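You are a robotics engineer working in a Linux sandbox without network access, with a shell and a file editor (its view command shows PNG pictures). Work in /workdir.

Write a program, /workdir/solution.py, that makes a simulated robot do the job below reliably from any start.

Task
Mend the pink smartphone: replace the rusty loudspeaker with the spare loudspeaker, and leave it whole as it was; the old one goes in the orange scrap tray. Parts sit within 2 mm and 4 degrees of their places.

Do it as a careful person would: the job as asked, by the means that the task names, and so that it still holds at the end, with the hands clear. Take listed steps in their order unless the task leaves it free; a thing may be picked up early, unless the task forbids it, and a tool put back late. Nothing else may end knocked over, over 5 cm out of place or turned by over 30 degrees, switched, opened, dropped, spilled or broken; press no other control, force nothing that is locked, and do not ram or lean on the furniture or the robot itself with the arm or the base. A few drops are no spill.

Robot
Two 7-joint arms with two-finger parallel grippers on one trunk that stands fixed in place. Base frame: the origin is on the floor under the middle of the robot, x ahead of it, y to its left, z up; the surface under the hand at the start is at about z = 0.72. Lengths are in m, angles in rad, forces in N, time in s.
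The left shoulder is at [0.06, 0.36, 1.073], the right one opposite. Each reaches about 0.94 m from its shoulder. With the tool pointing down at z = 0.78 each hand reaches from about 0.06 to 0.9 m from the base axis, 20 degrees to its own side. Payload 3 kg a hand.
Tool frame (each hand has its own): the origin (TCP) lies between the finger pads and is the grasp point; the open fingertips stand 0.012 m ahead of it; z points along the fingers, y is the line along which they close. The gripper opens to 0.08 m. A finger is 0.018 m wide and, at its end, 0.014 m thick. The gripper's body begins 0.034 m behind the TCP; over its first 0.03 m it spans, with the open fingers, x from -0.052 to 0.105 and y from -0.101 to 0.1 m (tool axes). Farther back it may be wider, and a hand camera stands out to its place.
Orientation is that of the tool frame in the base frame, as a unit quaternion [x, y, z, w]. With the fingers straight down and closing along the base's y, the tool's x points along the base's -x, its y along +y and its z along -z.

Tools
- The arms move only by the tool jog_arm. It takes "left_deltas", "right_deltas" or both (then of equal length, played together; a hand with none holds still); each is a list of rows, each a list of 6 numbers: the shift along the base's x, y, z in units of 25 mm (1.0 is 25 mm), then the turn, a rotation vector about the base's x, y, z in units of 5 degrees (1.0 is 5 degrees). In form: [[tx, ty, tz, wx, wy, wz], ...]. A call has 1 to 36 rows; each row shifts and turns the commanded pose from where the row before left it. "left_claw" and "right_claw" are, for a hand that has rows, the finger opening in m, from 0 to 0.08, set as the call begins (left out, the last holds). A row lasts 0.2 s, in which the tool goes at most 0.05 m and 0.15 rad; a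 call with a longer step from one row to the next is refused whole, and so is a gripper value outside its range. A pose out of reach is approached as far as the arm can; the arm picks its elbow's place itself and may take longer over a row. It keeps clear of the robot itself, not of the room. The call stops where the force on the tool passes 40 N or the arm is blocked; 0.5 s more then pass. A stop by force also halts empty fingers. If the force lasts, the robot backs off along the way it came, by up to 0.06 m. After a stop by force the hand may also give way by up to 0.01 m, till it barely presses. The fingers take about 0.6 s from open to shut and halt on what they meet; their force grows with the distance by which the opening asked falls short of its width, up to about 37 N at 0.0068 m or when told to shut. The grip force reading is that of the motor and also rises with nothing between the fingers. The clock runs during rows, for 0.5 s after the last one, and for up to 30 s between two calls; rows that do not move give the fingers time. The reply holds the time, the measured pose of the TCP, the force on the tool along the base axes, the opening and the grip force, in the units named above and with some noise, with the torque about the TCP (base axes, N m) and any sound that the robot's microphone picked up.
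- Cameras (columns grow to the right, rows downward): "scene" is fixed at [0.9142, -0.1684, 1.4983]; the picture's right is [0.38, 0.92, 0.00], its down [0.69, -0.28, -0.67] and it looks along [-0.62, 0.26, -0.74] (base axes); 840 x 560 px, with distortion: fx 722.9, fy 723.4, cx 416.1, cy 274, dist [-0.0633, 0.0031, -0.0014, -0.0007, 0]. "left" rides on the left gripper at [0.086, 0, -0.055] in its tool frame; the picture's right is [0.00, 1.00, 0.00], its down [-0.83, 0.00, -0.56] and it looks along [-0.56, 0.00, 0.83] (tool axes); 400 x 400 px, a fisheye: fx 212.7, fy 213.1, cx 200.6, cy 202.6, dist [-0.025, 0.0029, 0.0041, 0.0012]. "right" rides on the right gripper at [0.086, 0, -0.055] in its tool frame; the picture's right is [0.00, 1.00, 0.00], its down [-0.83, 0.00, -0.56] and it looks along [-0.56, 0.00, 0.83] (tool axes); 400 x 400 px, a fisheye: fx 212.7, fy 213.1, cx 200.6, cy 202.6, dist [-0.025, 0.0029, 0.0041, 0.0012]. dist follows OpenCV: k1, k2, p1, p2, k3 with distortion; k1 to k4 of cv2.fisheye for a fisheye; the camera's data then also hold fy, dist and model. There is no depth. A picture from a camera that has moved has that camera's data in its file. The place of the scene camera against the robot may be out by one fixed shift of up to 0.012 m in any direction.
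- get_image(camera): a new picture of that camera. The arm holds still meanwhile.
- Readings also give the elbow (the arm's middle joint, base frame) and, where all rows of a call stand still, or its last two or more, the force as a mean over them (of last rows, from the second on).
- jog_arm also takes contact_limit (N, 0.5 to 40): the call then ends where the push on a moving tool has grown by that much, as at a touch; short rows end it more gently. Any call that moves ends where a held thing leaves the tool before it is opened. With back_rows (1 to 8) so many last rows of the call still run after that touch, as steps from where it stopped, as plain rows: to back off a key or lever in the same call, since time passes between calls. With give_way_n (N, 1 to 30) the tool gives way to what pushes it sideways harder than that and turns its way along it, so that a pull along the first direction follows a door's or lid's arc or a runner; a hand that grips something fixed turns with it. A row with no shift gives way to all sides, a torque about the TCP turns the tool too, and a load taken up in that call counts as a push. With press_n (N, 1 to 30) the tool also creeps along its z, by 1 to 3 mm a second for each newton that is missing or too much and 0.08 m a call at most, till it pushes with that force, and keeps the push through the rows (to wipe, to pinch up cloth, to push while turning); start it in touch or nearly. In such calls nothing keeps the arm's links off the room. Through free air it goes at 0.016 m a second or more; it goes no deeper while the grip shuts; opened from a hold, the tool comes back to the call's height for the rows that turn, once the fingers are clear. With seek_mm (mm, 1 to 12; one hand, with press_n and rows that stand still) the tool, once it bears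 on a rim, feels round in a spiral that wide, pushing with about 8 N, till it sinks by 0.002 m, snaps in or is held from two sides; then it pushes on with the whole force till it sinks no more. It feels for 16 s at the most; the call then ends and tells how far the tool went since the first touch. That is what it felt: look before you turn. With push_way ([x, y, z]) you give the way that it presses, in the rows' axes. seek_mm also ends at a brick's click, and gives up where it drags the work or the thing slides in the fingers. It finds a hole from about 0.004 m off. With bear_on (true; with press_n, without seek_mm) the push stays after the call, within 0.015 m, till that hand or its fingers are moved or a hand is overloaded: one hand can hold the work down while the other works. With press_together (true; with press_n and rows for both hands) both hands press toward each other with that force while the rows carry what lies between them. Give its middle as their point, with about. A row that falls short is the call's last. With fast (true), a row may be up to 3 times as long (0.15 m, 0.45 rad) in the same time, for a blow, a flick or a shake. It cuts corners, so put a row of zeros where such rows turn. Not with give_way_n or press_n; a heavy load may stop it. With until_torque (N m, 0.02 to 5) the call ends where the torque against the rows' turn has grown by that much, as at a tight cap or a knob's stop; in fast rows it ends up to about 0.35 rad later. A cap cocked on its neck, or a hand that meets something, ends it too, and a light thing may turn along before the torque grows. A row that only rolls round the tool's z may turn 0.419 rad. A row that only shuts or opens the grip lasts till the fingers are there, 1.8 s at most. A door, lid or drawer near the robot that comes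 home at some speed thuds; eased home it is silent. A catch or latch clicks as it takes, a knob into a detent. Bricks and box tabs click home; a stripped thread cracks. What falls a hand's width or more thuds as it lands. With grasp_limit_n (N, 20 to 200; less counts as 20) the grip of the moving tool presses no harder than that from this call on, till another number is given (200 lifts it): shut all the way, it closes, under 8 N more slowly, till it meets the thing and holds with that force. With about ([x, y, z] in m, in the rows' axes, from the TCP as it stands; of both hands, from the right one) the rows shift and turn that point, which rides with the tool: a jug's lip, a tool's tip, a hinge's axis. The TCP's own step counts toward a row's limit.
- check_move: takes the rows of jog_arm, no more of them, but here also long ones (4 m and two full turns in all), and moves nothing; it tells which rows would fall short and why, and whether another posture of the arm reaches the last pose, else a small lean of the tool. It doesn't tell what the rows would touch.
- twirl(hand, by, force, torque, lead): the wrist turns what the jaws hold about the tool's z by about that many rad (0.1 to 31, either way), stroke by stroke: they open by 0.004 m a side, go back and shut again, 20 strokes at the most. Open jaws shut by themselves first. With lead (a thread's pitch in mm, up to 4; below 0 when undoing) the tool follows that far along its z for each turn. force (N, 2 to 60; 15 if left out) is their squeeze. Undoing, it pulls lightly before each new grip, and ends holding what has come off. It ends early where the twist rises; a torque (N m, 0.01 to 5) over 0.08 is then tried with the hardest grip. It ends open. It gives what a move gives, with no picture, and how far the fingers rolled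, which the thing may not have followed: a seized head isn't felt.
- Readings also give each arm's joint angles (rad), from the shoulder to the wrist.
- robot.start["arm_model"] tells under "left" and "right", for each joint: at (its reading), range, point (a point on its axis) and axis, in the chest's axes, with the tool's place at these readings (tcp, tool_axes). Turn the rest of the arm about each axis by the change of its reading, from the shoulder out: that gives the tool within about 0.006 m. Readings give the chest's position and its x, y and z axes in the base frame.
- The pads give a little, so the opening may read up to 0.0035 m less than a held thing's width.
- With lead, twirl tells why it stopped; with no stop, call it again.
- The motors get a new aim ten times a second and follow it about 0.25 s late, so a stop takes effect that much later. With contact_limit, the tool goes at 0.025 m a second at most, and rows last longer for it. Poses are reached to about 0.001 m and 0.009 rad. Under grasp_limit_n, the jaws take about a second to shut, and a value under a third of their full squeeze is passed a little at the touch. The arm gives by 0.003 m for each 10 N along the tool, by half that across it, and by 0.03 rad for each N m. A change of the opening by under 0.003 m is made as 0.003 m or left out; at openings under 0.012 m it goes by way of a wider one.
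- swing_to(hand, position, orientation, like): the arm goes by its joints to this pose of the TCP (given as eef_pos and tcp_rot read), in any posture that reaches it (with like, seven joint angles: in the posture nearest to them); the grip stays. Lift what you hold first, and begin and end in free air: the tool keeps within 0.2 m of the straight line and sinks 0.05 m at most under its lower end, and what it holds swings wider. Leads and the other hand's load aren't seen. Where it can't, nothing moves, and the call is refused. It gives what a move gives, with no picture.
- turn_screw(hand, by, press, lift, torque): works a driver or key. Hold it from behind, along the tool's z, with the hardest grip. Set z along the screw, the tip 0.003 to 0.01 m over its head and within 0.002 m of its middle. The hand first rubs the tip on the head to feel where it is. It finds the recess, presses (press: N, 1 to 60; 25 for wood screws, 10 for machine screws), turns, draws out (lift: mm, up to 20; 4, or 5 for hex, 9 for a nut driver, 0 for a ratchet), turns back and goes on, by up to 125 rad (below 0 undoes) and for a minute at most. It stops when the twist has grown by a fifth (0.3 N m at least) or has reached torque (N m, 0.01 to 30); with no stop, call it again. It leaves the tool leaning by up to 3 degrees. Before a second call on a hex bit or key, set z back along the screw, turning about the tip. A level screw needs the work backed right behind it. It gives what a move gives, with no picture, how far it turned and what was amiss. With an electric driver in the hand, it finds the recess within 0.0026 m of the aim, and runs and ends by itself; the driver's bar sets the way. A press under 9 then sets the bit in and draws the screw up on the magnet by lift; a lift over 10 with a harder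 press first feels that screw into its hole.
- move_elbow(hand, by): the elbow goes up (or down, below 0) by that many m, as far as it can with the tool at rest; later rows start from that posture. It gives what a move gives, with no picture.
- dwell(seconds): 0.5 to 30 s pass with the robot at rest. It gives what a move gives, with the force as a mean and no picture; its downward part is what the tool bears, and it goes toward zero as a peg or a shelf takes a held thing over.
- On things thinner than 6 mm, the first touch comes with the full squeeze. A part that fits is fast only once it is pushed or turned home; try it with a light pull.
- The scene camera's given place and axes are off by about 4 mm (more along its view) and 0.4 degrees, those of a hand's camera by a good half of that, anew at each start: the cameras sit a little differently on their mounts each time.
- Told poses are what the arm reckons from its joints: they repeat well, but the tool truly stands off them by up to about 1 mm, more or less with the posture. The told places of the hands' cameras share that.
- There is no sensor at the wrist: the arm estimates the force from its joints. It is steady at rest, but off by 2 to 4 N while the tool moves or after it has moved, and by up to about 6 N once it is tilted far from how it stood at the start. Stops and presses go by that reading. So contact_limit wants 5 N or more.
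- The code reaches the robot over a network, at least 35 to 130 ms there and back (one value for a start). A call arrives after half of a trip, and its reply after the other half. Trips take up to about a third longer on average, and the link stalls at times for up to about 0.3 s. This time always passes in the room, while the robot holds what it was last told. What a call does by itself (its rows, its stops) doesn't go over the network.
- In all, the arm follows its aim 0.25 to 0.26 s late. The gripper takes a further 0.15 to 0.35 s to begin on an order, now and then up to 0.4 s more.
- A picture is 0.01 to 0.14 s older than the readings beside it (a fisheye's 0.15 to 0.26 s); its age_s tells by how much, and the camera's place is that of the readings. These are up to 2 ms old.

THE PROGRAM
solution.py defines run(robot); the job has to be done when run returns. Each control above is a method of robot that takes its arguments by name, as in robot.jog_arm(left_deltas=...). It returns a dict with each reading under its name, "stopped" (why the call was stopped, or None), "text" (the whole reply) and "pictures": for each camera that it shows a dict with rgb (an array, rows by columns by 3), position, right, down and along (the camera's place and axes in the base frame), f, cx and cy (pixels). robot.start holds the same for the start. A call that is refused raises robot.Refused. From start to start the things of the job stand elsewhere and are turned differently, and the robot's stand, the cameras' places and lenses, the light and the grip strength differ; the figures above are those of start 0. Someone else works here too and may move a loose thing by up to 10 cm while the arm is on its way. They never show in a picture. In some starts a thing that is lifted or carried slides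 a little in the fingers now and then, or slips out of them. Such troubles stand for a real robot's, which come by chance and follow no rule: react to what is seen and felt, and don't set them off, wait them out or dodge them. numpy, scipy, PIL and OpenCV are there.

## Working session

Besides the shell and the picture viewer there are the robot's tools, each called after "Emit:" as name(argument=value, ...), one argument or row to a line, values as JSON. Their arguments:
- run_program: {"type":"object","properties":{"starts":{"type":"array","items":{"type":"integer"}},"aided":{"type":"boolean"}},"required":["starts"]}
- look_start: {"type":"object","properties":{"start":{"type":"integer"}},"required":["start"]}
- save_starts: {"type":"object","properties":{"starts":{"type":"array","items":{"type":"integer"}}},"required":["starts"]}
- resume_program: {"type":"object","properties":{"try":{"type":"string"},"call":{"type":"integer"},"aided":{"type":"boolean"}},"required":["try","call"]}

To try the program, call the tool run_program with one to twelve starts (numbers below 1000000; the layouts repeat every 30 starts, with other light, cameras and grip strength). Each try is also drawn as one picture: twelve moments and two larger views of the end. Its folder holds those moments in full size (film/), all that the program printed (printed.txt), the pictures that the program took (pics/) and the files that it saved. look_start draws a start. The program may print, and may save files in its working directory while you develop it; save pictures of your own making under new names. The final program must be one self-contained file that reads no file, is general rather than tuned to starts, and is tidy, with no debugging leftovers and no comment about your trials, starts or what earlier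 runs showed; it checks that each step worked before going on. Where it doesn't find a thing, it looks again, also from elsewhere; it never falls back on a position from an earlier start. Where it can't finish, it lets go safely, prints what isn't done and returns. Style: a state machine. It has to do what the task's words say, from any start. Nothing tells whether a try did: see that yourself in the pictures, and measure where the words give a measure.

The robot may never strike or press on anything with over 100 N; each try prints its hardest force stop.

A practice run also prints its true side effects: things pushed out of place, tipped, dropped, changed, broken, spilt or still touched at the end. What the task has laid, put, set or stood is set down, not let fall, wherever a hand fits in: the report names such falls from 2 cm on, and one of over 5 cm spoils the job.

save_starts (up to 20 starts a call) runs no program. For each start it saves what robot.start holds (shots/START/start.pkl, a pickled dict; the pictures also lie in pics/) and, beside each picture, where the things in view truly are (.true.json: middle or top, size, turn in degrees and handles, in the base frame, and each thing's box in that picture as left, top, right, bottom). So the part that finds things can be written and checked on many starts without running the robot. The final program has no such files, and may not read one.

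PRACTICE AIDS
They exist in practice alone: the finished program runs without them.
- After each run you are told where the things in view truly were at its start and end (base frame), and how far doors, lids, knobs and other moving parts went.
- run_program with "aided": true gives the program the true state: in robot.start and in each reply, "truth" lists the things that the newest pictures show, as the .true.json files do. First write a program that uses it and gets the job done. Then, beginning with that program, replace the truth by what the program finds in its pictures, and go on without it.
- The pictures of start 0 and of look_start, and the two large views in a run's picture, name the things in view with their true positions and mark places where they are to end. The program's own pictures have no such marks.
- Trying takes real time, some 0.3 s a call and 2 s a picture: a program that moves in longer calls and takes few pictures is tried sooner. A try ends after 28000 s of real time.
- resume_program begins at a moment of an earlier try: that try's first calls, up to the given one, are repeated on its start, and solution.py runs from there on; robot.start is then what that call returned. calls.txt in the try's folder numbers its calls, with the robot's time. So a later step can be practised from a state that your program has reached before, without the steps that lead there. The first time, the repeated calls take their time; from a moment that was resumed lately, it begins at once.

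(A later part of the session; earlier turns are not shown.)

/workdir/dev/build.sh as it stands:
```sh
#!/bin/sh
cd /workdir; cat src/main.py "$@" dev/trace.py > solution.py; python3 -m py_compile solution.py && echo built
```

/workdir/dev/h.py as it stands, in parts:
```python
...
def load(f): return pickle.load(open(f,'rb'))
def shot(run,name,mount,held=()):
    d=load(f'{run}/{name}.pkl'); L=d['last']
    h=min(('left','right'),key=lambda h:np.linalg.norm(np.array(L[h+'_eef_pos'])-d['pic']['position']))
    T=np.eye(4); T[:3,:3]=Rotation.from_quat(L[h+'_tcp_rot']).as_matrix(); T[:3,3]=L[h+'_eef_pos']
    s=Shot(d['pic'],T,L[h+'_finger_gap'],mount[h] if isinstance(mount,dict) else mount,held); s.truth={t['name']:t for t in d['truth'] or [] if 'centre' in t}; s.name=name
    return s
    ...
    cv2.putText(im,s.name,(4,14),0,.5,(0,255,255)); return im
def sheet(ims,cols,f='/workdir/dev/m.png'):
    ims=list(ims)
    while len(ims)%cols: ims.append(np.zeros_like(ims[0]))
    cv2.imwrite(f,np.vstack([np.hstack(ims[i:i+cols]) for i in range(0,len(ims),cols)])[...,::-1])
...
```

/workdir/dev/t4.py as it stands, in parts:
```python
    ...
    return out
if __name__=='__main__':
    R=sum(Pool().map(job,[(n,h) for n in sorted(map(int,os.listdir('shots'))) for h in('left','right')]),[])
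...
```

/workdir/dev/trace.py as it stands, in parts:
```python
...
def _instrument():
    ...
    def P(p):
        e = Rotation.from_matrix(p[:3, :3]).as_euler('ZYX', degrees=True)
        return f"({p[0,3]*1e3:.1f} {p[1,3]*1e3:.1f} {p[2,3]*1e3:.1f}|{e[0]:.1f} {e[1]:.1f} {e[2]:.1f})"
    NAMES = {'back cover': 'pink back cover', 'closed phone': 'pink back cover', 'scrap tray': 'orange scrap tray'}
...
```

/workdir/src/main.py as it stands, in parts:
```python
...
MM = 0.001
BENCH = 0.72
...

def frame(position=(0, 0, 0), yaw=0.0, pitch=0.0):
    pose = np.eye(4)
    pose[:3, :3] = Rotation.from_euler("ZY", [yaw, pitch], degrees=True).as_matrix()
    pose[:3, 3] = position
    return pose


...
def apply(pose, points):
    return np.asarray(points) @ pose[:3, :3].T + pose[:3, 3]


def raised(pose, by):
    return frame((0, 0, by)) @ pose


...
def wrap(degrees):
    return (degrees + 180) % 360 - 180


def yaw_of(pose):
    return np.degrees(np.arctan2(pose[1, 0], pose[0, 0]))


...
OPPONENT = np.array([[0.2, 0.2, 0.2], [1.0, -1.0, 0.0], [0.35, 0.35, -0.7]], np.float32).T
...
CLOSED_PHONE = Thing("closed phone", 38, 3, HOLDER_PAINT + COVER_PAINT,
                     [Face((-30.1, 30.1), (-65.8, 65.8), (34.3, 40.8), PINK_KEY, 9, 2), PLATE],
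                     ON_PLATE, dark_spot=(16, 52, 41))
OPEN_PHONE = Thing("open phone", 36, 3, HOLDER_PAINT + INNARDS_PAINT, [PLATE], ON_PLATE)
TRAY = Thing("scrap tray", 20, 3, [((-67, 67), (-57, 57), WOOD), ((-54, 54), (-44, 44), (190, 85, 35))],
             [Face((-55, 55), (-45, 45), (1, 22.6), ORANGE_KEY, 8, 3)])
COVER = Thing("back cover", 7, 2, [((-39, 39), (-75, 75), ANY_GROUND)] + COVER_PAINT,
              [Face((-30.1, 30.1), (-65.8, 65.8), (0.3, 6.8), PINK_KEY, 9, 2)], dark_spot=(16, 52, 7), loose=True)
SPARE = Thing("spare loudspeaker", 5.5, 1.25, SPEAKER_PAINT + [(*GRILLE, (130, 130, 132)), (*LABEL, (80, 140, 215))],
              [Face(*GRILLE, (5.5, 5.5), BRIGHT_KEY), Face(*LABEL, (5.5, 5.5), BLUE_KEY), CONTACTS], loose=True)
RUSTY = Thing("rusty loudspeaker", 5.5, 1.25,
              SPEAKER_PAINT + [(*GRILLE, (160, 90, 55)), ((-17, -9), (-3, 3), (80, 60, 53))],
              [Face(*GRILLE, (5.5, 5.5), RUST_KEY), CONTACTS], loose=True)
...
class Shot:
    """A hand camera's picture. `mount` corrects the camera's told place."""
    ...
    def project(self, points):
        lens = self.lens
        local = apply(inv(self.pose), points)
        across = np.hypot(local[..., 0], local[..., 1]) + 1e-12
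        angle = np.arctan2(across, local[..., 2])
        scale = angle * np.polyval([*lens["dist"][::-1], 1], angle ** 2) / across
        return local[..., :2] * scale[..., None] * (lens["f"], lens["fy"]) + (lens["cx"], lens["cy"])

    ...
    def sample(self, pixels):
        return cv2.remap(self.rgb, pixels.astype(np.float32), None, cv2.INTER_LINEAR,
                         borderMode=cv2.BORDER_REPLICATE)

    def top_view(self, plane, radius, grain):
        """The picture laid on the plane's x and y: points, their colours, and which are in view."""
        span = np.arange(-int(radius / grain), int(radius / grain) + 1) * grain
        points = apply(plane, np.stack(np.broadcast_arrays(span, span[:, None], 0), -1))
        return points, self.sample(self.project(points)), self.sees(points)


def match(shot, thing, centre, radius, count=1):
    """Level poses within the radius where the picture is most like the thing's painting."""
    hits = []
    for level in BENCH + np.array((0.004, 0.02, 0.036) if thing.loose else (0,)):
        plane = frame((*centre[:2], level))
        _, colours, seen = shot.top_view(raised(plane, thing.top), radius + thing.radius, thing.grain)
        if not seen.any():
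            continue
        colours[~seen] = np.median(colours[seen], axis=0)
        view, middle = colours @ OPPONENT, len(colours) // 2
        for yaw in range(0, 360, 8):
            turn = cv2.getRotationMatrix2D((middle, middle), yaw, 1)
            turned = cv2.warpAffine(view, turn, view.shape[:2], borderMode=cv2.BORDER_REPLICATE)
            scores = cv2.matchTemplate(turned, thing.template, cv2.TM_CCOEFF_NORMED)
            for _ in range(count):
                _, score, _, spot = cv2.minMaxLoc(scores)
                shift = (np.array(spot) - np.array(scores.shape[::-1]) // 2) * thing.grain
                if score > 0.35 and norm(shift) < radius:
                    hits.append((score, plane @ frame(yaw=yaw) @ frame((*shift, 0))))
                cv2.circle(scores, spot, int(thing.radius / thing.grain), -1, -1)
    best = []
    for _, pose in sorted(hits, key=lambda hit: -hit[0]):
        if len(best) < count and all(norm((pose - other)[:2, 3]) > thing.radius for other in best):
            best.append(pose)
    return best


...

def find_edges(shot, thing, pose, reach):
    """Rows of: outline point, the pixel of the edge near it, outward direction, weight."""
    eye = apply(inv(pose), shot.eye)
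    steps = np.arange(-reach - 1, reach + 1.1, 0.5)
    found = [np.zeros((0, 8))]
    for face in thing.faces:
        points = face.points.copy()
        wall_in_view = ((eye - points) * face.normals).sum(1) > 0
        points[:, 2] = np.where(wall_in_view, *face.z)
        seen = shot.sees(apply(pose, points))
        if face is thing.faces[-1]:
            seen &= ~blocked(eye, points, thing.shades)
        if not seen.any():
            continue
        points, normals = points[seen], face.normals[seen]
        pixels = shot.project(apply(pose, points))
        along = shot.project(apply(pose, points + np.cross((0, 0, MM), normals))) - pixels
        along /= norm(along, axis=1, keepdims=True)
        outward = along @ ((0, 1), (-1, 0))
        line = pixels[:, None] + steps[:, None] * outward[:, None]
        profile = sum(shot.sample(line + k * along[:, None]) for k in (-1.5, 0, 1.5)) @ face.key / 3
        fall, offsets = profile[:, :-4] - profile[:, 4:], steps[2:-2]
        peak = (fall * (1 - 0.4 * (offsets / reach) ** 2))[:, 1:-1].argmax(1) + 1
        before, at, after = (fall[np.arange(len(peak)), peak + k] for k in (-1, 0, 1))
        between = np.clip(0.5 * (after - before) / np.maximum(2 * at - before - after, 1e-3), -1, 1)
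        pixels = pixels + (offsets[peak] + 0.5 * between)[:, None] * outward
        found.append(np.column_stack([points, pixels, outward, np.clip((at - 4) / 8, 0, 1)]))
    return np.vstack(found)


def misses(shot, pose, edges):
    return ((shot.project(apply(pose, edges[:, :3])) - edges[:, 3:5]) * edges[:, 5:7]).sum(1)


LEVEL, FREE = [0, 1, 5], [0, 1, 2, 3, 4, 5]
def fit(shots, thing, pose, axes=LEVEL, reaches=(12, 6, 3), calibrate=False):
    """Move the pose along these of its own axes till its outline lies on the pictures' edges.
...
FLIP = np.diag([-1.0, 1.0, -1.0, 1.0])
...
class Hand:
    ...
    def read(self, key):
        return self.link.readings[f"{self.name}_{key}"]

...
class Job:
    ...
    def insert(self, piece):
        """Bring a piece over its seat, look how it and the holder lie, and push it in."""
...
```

```bash
cd /workdir; cat > dev/h2.py <<'E'
import sys,pickle,glob,os; sys.path.insert(0,'/workdir/src')
from main import *
np.set_printoptions(suppress=True,linewidth=200)
THINGS=dict(closed=CLOSED_PHONE,open=OPEN_PHONE,tray=TRAY,cover=COVER,spare=SPARE,rusty=RUSTY)
def rundir(r): return r if '/' in r else glob.glob(f'/workdir/runs/{r}*')[0]
def shot(run,n):
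    d=pickle.load(open(f'{rundir(run)}/s{n:03d}.pkl','rb')); s=Shot(d['pic'],d['pose'],d['gap'],d['mount']); s.d=d; s.n=n; s.truth=d['truth']; return s
def P(p):
    e=Rotation.from_matrix(p[:3,:3]).as_euler('ZYX',degrees=True); return f"({p[0,3]*1e3:.1f} {p[1,3]*1e3:.1f} {p[2,3]*1e3:.1f}|{e[0]:.1f} {e[1]:.1f} {e[2]:.1f})"
def draw(s,thing=None,pose=None,scale=1,reach=3):
    im=cv2.resize(s.lens['rgb'],None,fx=scale,fy=scale,interpolation=cv2.INTER_CUBIC).copy()
    if thing:
        e=find_edges(s,thing,pose,reach); m=misses(s,pose,e) if len(e) else []
        for r,mi in zip(e,m):
            p=(s.project(apply(pose,r[:3]))+.5)*scale-.5
            cv2.circle(im,(int(round(p[0])),int(round(p[1]))),1,(0,255,0) if abs(mi)<1 and r[7]>.5 else (255,0,0),-1)
    cv2.putText(im,str(s.n),(4,14),0,.5,(0,255,255)); return im
def sheet(ims,cols,f='/workdir/dev/m.png'):
    ims=list(ims)
    while len(ims)%cols: ims.append(np.zeros_like(ims[0]))
    cv2.imwrite(f,np.vstack([np.hstack(ims[i:i+cols]) for i in range(0,len(ims),cols)])[...,::-1])
def old_shot(run,name):
    d=pickle.load(open(f'{run}/{name}.pkl','rb')); L=d['last']; mounts,_=pickle.load(open(run+'/cal.pk','rb'))
    h=min(('left','right'),key=lambda h:norm(np.array(L[h+'_eef_pos'])-d['pic']['position']))
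    T=frame(L[h+'_eef_pos']); T[:3,:3]=Rotation.from_quat(L[h+'_tcp_rot']).as_matrix()
    s=Shot(d['pic'],T@FLIP,L[h+'_finger_gap'],mounts[h]); s.truth={t['name']:t for t in d['truth'] or [] if 'centre' in t}; s.n=name; return s
OLD_RUNS=['/workdir/runs/013_start9']+sorted(glob.glob('/workdir/runs/014_*'))
if __name__=='__main__':
    sc=float(sys.argv[2]); sheet([draw(shot(sys.argv[1],int(n)),scale=sc) for n in sys.argv[4:]],int(sys.argv[3]))
E
python3 dev/h2.py 017 1 4 33 141 143 160 190 255 258 433; ls runs/017_start0/*.pkl | wc -l
```

```text
118
```

View /workdir/dev/m.png

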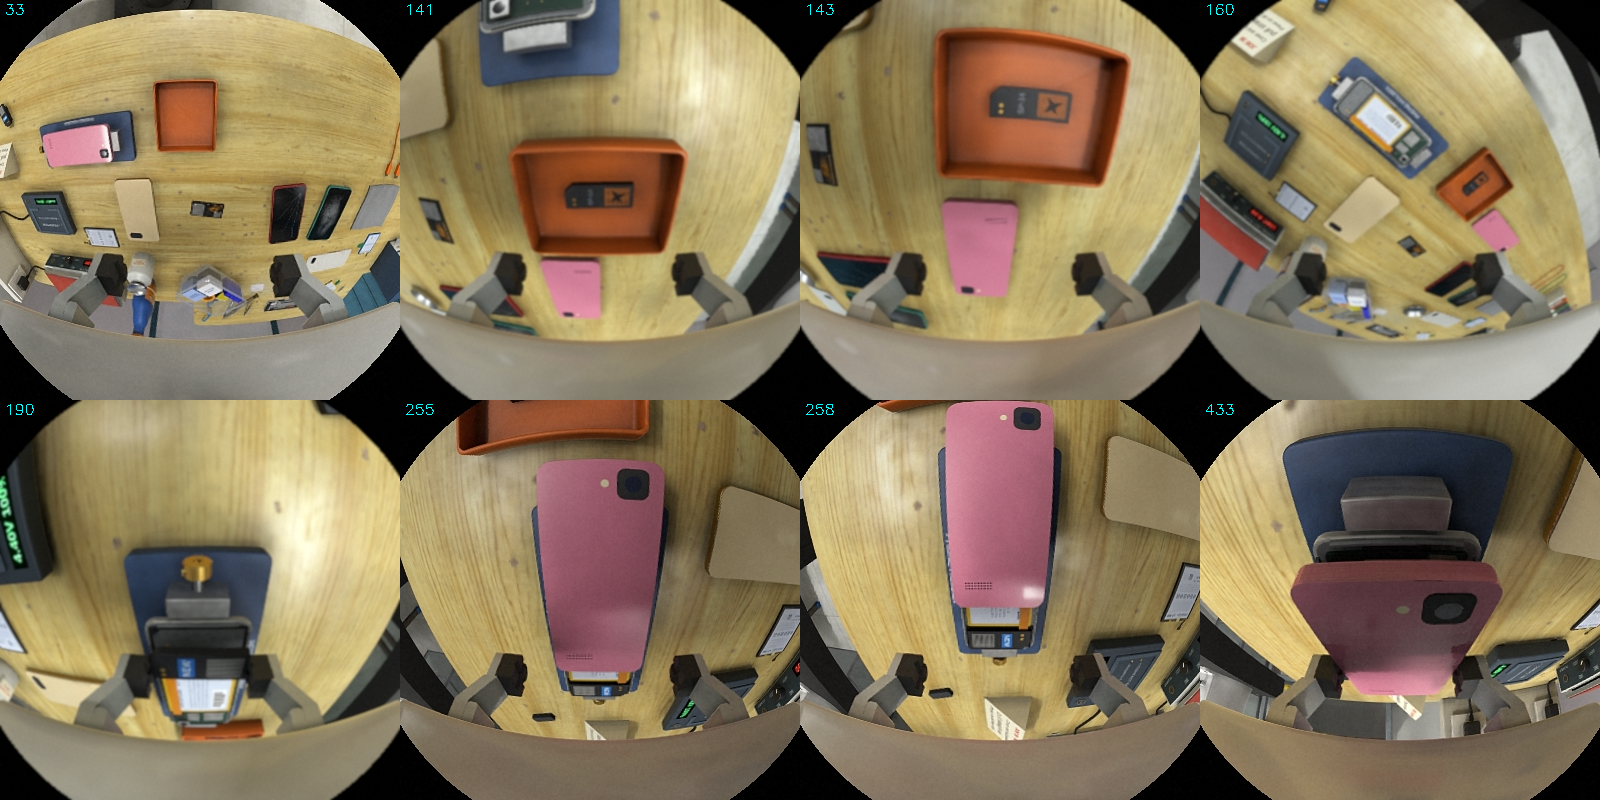

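```bash
cd /workdir; python3 - <<'E'
s=open('src/main.py').read()
a=s.index('def match('); b=s.index('def find_edges(')
s=s[:a]+'''def match(shots, thing, centre, radius, levels, count=1):
    """Level poses within the radius where the pictures are most like the thing's painting."""
    hits = []
    for level in levels:
        plane = frame((*centre[:2], level))
        views = [shot.top_view(raised(plane, thing.top), radius + thing.radius, thing.grain) for shot in shots]
        witnesses = sum(seen.astype(np.float32) for _, _, seen in views)
        if not witnesses.any():
            continue
        colours = sum(colours * seen[..., None] for _, colours, seen in views) / np.maximum(witnesses, 1)[..., None]
        colours[witnesses == 0] = np.median(colours[witnesses > 0], axis=0)
        view, middle = colours @ OPPONENT, len(colours) // 2
        for yaw in range(0, 360, 8):
            turn = cv2.getRotationMatrix2D((middle, middle), yaw, 1)
            turned = cv2.warpAffine(view, turn, view.shape[:2], borderMode=cv2.BORDER_REPLICATE)
            scores = cv2.matchTemplate(turned, thing.template, cv2.TM_CCOEFF_NORMED)
            for _ in range(count):
                _, score, _, spot = cv2.minMaxLoc(scores)
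                shift = (np.array(spot) - np.array(scores.shape[::-1]) // 2) * thing.grain
                if score > 0.35 and norm(shift) < radius:
                    hits.append((score, plane @ frame(yaw=yaw) @ frame((*shift, 0))))
                cv2.circle(scores, spot, int(thing.radius / thing.grain), -1, -1)
    best = []
    for score, pose in sorted(hits, key=lambda hit: -hit[0]):
        if len(best) < count and all(norm((pose - other)[:2, 3]) > thing.radius for _, other in best):
            best.append((score, pose))
    return best


'''+s[b:]
open('src/main.py','w').write(s)
E
cat > dev/u1.py <<'E'
from h2 import *
import time
def badge(shots,p,pts):
    X=apply(p,np.array([pts])*MM); c=np.mean([s.sample(s.project(X)).mean((0,1)) for s in shots],0); return round(float((c[2]-c[0])/c.sum()),2)
L=BENCH+np.arange(0,.045,.005)
cases=[('017',[shot('017',141),shot('017',143)],RUSTY,'rusty loudspeaker'),('017',[shot('017',255),shot('017',258)],COVER,'pink back cover')]
for r in OLD_RUNS:
    for tag,th,n in(('open',RUSTY,'rusty loudspeaker'),('tray',RUSTY,'rusty loudspeaker'),('spare',SPARE,'spare loudspeaker'),('loose',SPARE,'spare loudspeaker'),('cover',COVER,'pink back cover')):
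        cases.append((r[-7:]+' '+tag,[old_shot(r,tag+'_b'),old_shot(r,tag+'_a')],th,n))
for name,S,th,n in sorted(cases,key=lambda c:c[0][8:]):
    t=S[0].truth.get(n) or S[1].truth[n]; c=np.array(t['centre']); t0=time.process_time()
    for T in([th] if th is COVER else [th,SPARE if th is RUSTY else RUSTY]):
        m=match(S,T,c+(.01,-.015,0),.04,L)
        if not m: print('   none',end=''); continue
        p,q=fit(S,T,m[0][1],FREE); 
        b=badge(S,p,[(5.8,y,5.5) for y in range(-6,7,2)])
        if T is th: print(f"{name:14s} {m[0][0]:.2f} z{m[0][1][2,3]*1e3-720:.0f} q={q:.2f} err",((apply(p,(0,0,th.top/2))-c)*1e3).round(1),P(p).split('|')[1],t['yaw']+90,'b',b,end='')
        else: print(f'  other {m[0][0]:.2f} q={q:.2f} b {b}',end='')
    print(f' {time.process_time()-t0:.1f}s')
E
python3 dev/u1.py
```

```text
Traceback (most recent call last):
  File "/workdir/dev/u1.py", line 9, in <module>
    cases.append((r[-7:]+' '+tag,[old_shot(r,tag+'_b'),old_shot(r,tag+'_a')],th,n))
                                  ~~~~~~~~^^^^^^^^^^^^
  File "/workdir/dev/h2.py", line 23, in old_shot
    d=pickle.load(open(f'{run}/{name}.pkl','rb')); L=d['last']; mounts,_=pickle.load(open(run+'/cal.pk','rb'))
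                  ~~~~^^^^^^^^^^^^^^^^^^^^^^^^^^
FileNotFoundError: [Errno 2] No such file or directory: '/workdir/runs/013_start9/loose_b.pkl'
```

```bash
cd /workdir; sed -i "s/^        cases.append((r\[-7:\]/        if os.path.exists(f'{r}\/{tag}_b.pkl'): cases.append((r[-7:]/" dev/u1.py; python3 dev/u1.py
```

```text
017            0.63 z0 q=0.91 err [ 0.  -0.2 -1.1] 1.0 -0.3 -4.6) 1.0 b 0.03  other 0.70 q=0.60 b 0.03 2.0s
017            0.76 z35 q=1.00 err [-0.8 -0.3 -0.3] 0.1 -0.7 -4.5) 0.0 b -0.14 1.1s
_start9 cover  0.78 z0 q=0.91 err [ 0.5 -0.4 -0.6] 0.0 1.1 0.2) 0.0 b -0.08 1.1s
_start0 cover  0.80 z0 q=0.90 err [-0.6 -1.  -0.2] 0.2 0.0 0.9) 0.0 b -0.12 1.1s
start11 cover  0.85 z0 q=0.98 err [-0.4 -2.  -0.3] -0.1 0.1 0.4) 0.0 b -0.11 1.1s
start13 cover  0.82 z0 q=0.95 err [-0.2 -1.4 -0.7] 0.0 -0.1 0.4) 0.0 b -0.09 1.1s
start16 cover  0.67 z35 q=0.98 err [0.3 0.8 0.3] -2.5 -1.9 -6.1) -3.0 b -0.08 1.1s
start34 cover  0.80 z0 q=0.98 err [-0.3 -1.3 -0.5] 0.2 -0.1 0.4) 0.0 b -0.09 1.2s
_start6 cover  0.79 z0 q=0.97 err [ 0.4  0.1 -0.4] 0.8 -0.1 0.6) 0.0 b -0.1 1.1s
_start0 loose  0.63 z35 q=0.97 err [ 0.1 -0.  -0.4] 0.2 1.3 3.2) 0.0 b 0.15  other 0.53 q=0.23 b 0.0 2.1s
start11 loose  0.64 z35 q=0.97 err [0.5 0.6 0.1] 0.5 1.5 4.6) 0.0 b 0.18  other 0.53 q=0.41 b 0.16 2.0s
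start13 loose  0.62 z30 q=0.98 err [-0.4  0.6 -0. ] 0.9 0.7 2.0) 0.0 b 0.16  other 0.53 q=0.44 b 0.15 2.1s
start16 loose  0.62 z35 q=0.98 err [ 0.  -0.4  0.4] 0.8 1.0 0.9) 0.0 b 0.18  other 0.55 q=0.42 b 0.17 2.2s
start34 loose  0.60 z40 q=0.96 err [-1.1 -1.2  1.1] 0.5 0.1 -1.7) 0.0 b 0.15  other 0.54 q=0.39 b 0.18 2.0s
_start6 loose  0.62 z35 q=0.90 err [ 0.1  0.2 -0.4] 0.1 0.6 0.4) 0.0 b 0.14  other 0.54 q=0.39 b 0.12 2.0s
_start9 open   0.55 z35 q=1.00 err [-1.1  0.1 -0.5] 0.7 0.7 1.2) 0.0 b 0.02  other 0.53 q=0.23 b 0.06 2.0s
_start0 open   0.55 z35 q=0.96 err [ 0.3 -0.4 -0.3] 0.4 1.1 1.3) 0.0 b 0.03  other 0.54 q=0.07 b 0.08 2.0s
start11 open   0.54 z5 q=0.45 err [  0.1  17.9 -20.9] 1.3 1.7 17.4) 0.0 b -0.0  other 0.52 q=0.19 b 0.17 2.0s
start13 open   0.53 z10 q=0.40 err [ -9.3 -38.8 -26.7] -175.3 34.4 7.2) 0.0 b 0.15  other 0.53 q=0.15 b 0.16 2.0s
start16 open   0.54 z10 q=0.43 err [ 10.1 -39.2 -26.4] -0.6 32.2 -3.7) 0.0 b 0.18  other 0.53 q=0.17 b 0.16 2.0s
start34 open   0.53 z10 q=0.41 err [-10.2 -39.6 -26.6] -175.7 33.2 6.9) 0.0 b 0.16  other 0.54 q=0.12 b 0.14 2.2s
_start6 open   0.55 z40 q=0.49 err [ 0.8 -1.   9.1] -2.7 -13.6 33.3) 0.0 b -0.02  other 0.54 q=0.16 b 0.16 2.1s
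_start9 spare  0.90 z10 q=0.98 err [-0.3  0.4 -1.1] -19.7 1.0 0.2) -20.0 b 0.15  other 0.52 q=0.14 b -0.11 2.1s
_start0 spare  0.86 z10 q=0.96 err [ 0.  -0.3 -1.4] 20.7 -1.6 6.7) 21.0 b 0.14  other 0.50 q=0.07 b -0.08 2.2s
start11 spare  0.88 z10 q=0.96 err [-0.3  0.5 -1.6] 11.3 0.3 0.2) 11.0 b 0.18  other 0.49 q=0.15 b -0.03 2.2s
start13 spare  0.89 z10 q=0.97 err [ 0.1  0.7 -0. ] -12.9 0.3 -2.3) -13.0 b 0.17  other 0.50 q=0.21 b 0.11 2.1s
start16 spare  0.88 z5 q=0.97 err [ 0.7 -1.1 -1.4] 16.4 0.3 0.4) 16.0 b 0.15  other 0.49 q=0.08 b -0.07 2.1s
start34 spare  0.92 z10 q=0.95 err [-1.2 -0.6 -0.4] -27.8 -0.2 -1.9) -28.0 b 0.14  other 0.51 q=0.26 b 0.07 2.4s
_start6 spare  0.89 z10 q=0.98 err [ 0.2 -0.2 -1.3] -5.1 0.6 -0.6) -5.0 b 0.12  other 0.47 q=0.20 b -0.05 2.3s
_start9 tray   0.64 z0 q=0.97 err [-0.  -0.6 -2.8] 0.6 -0.1 -0.3) 0.0 b 0.02  other 0.67 q=0.63 b 0.02 2.2s
_start0 tray   0.63 z0 q=0.73 err [ 1.2  0.2 -2.1] 0.2 -0.1 -2.6) 0.0 b 0.03  other 0.68 q=0.54 b 0.02 2.2s
start11 tray   0.65 z0 q=0.95 err [ 0.3  0.9 -2.1] 0.9 0.4 -3.7) 0.0 b 0.07  other 0.70 q=0.58 b 0.07 2.1s
start13 tray   0.64 z0 q=0.97 err [ 0.2  0.3 -0.4] 0.5 0.4 -5.3) 0.0 b 0.04  other 0.67 q=0.66 b 0.04 2.2s
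start16 tray   0.61 z0 q=0.97 err [ 0.7 -0.8 -1.6] 0.4 0.7 -3.4) 0.0 b 0.05  other 0.66 q=0.64 b 0.05 2.1s
   none   none 0.3s
_start6 tray   0.64 z0 q=0.97 err [ 0.2 -0.5 -1.3] 0.4 0.5 -4.7) 0.0 b 0.02  other 0.67 q=0.56 b 0.02 2.0s
```

```bash
cd /workdir; cat > dev/u2.py <<'E'
from h2 import *
import copy
L=BENCH+np.arange(0,.045,.01)+.002
def variant(T,k):
    V=copy.copy(T)
    if k: V.template=np.ascontiguousarray(T.template[k:-k,k:-k])
    return V
res={}
for r in OLD_RUNS:
    for tag,th,n in(('open',RUSTY,'rusty loudspeaker'),('tray',RUSTY,'rusty loudspeaker'),('spare',SPARE,'spare loudspeaker'),('loose',SPARE,'spare loudspeaker')):
        if not os.path.exists(f'{r}/{tag}_b.pkl'): continue
        S=[old_shot(r,tag+'_b'),old_shot(r,tag+'_a')]; t=S[0].truth.get(n) or S[1].truth[n]; c=np.array(t['centre'])
        if tag=='tray' and r.endswith('34'): print(t,S[0].hand_pose[:3,3]); sheet([draw(old_shot(r,k)) for k in('old_hover','tray_hover','tray_a','tray_b')],4); continue
        for k in(0,2,3,4):
            m=match(S,variant(th,k),c+(.005,-.01,0),.06,L,3)
            good=[s for s,p in m if norm(p[:2,3]-c[:2])<.004 and abs(wrap(yaw_of(p)-t['yaw']-90))<10]; bad=[s for s,p in m if s not in good]
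            res.setdefault((tag,k),[]).append(f"{max(good+[0]):.2f}/{max(bad+[0]):.2f}")
for k in sorted(res): print(k,*res[k])
E
python3 dev/u2.py; cut -c1-200 runs/014_start34/log.txt | sed -n 3,10p
```

```text
{'name': 'rusty loudspeaker', 'centre': [0.499, -0.08, 0.758], 'size': [0.02, 0.05, 0.006], 'yaw': -90.0, 'tilt': 0, 'foot_top_z': [0.755, 0.761]} [0.4698 0.1492 0.7967]
('loose', 0) 0.61/0.53 0.63/0.52 0.61/0.53 0.00/0.62 0.60/0.53 0.00/0.61
('loose', 2) 0.74/0.57 0.75/0.57 0.74/0.60 0.74/0.59 0.73/0.52 0.74/0.57
('loose', 3) 0.85/0.61 0.86/0.60 0.86/0.64 0.86/0.63 0.87/0.60 0.85/0.59
('loose', 4) 0.92/0.64 0.92/0.62 0.93/0.66 0.93/0.66 0.94/0.66 0.92/0.61
('open', 0) 0.00/0.54 0.55/0.57 0.00/0.54 0.00/0.53 0.00/0.55 0.00/0.54 0.00/0.55
('open', 2) 0.70/0.56 0.71/0.57 0.69/0.56 0.67/0.58 0.69/0.58 0.69/0.56 0.70/0.57
('open', 3) 0.86/0.63 0.86/0.63 0.85/0.61 0.84/0.63 0.84/0.63 0.86/0.62 0.85/0.63
('open', 4) 0.95/0.69 0.95/0.68 0.95/0.66 0.93/0.69 0.95/0.68 0.94/0.67 0.94/0.69
('spare', 0) 0.89/0.40 0.85/0.38 0.87/0.49 0.88/0.51 0.86/0.54 0.91/0.00 0.90/0.53
('spare', 2) 0.89/0.44 0.88/0.38 0.89/0.44 0.90/0.47 0.88/0.48 0.90/0.38 0.91/0.49
('spare', 3) 0.90/0.53 0.91/0.45 0.91/0.51 0.91/0.52 0.90/0.55 0.91/0.43 0.92/0.55
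('spare', 4) 0.92/0.58 0.92/0.49 0.92/0.61 0.92/0.58 0.93/0.60 0.91/0.48 0.92/0.63
('tray', 0) 0.64/0.56 0.64/0.56 0.64/0.56 0.63/0.55 0.60/0.54 0.64/0.54
('tray', 2) 0.72/0.56 0.71/0.57 0.70/0.54 0.69/0.57 0.66/0.56 0.71/0.56
('tray', 3) 0.82/0.62 0.80/0.64 0.80/0.60 0.81/0.63 0.75/0.62 0.82/0.65
('tray', 4) 0.91/0.67 0.89/0.69 0.91/0.65 0.92/0.68 0.86/0.67 0.93/0.70
hold           t=62.7 p=[ 0.5001 -0.098   0.7488] e=[ 90.   -19.86   0.  ] F=[-4.7, -1.7, 19.1] T=[-0.29, -0.07, -0.1] gap=0.0683 g=0.1 stop=None []
  take gap 0.0593 51.3 at [-0.4  0.5  0.1] [(5, 0.1, None), (10, 0.1, None), (0, 1.3, 'stopped in row 2 (right hand): the force on the tool passed its limit at 40 N (the readings are from after the st
laid           t=89.2 p=[0.4995 0.3021 0.7348] e=[-90.15 -20.12  -0.05] F=[-0.4, 0.0, -0.8] T=[-0.06, -0.13, -0.05] gap=0.0593 g=51.4 stop=None ['']
hold           t=109.1 p=[0.5007 0.0114 0.7485] e=[-90.15 -20.12  -0.05] F=[-2.2, 4.1, 15.5] T=[0.07, 0.05, -0.11] gap=0.0683 g=0.0 stop=None ['stops so far: 2, the hardest at 40 N']
  take gap 0.0488 51.2 at [-0.3  0.7  2.1] [] ['heard: pop'] gap 0.0488
in tray        t=133.9 p=[0.4699 0.1492 0.7523] e=[90.16 -0.24  0.08] F=[-1.3, -1.1, 2.0] T=[0.18, 0.13, -0.09] gap=0.0499 g=0.0 stop=None ['']
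spare          t=152.1 p=[ 0.3675 -0.0677  0.7423] e=[62.26 -0.18  0.29] F=[-1.5, -1.5, 0.5] T=[0.15, -0.19, 0.09] gap=0.0488 g=51.0 stop=None ['']
touch          t=157.4 p=[ 0.5002 -0.0812  0.7774] e=[89.84  0.    0.  ] F=[-0.8, -0.5, 0.1] T=[0.14, -0.21, -0.07] gap=0.0488 g=51.2 stop=None ['']
```

View /workdir/dev/m.png

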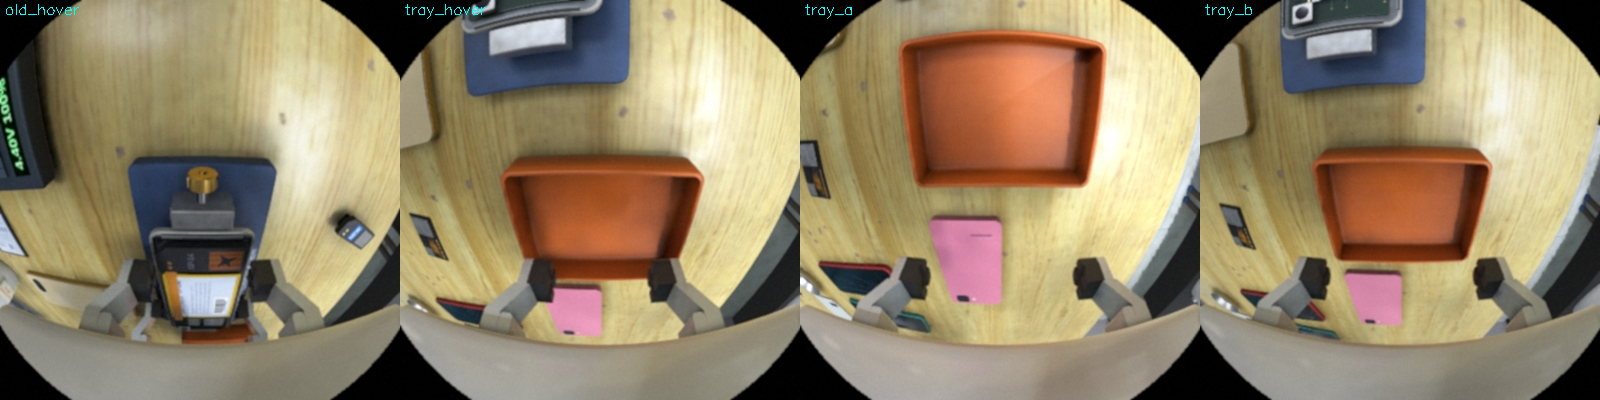

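```bash
cd /workdir; cat > dev/u3.py <<'E'
from h2 import *
import copy,time
def variant(T,k):
    V=copy.copy(T)
    if k: V.template=np.ascontiguousarray(T.template[k:-k,k:-k])
    return V
res={}
for r in OLD_RUNS:
    for tag,th,n,rad in(('right_survey',SPARE,'spare loudspeaker',.3),('right_cal1',SPARE,'spare loudspeaker',.25),('cover_far',RUSTY,'rusty loudspeaker',.25)):
        S=[old_shot(r,tag)]; t=S[0].truth.get(n)
        if not t: continue
        c=np.array(t['centre'])
        for k in(2,3,4):
            t0=time.process_time(); m=match(S,variant(th,k),S[0].hand_pose[:2,3],rad,[.735],3)
            good=[s for s,p in m if norm(p[:2,3]-c[:2])<.025]; bad=[s for s,p in m if s not in good]
            res.setdefault((tag,k),[]).append(f"{max(good+[0]):.2f}/{max(bad+[0]):.2f}")
print(time.process_time()-t0)
for k in sorted(res): print(k,*res[k])
E
python3 dev/u3.py
```

```text
1.135052935999994
('cover_far', 2) 0.61/0.51 0.00/0.63 0.00/0.62 0.00/0.62 0.00/0.61 0.00/0.52 0.00/0.62
('cover_far', 3) 0.66/0.59 0.68/0.66 0.00/0.68 0.00/0.68 0.00/0.67 0.00/0.59 0.00/0.67
('cover_far', 4) 0.72/0.66 0.00/0.75 0.00/0.75 0.00/0.74 0.00/0.74 0.00/0.66 0.00/0.74
('right_cal1', 2) 0.00/0.51 0.00/0.50 0.76/0.50 0.78/0.51 0.77/0.51 0.74/0.50 0.76/0.54
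('right_cal1', 3) 0.00/0.55 0.00/0.50 0.80/0.54 0.82/0.53 0.83/0.50 0.75/0.51 0.80/0.54
('right_cal1', 4) 0.00/0.62 0.00/0.55 0.84/0.59 0.86/0.60 0.87/0.55 0.77/0.57 0.85/0.60
('right_survey', 2) 0.87/0.49 0.89/0.50 0.86/0.56 0.81/0.50 0.92/0.49 0.88/0.49 0.90/0.55
('right_survey', 3) 0.86/0.59 0.89/0.59 0.85/0.66 0.83/0.52 0.91/0.58 0.87/0.59 0.91/0.61
('right_survey', 4) 0.87/0.67 0.89/0.66 0.85/0.73 0.86/0.60 0.90/0.65 0.88/0.66 0.92/0.66
```

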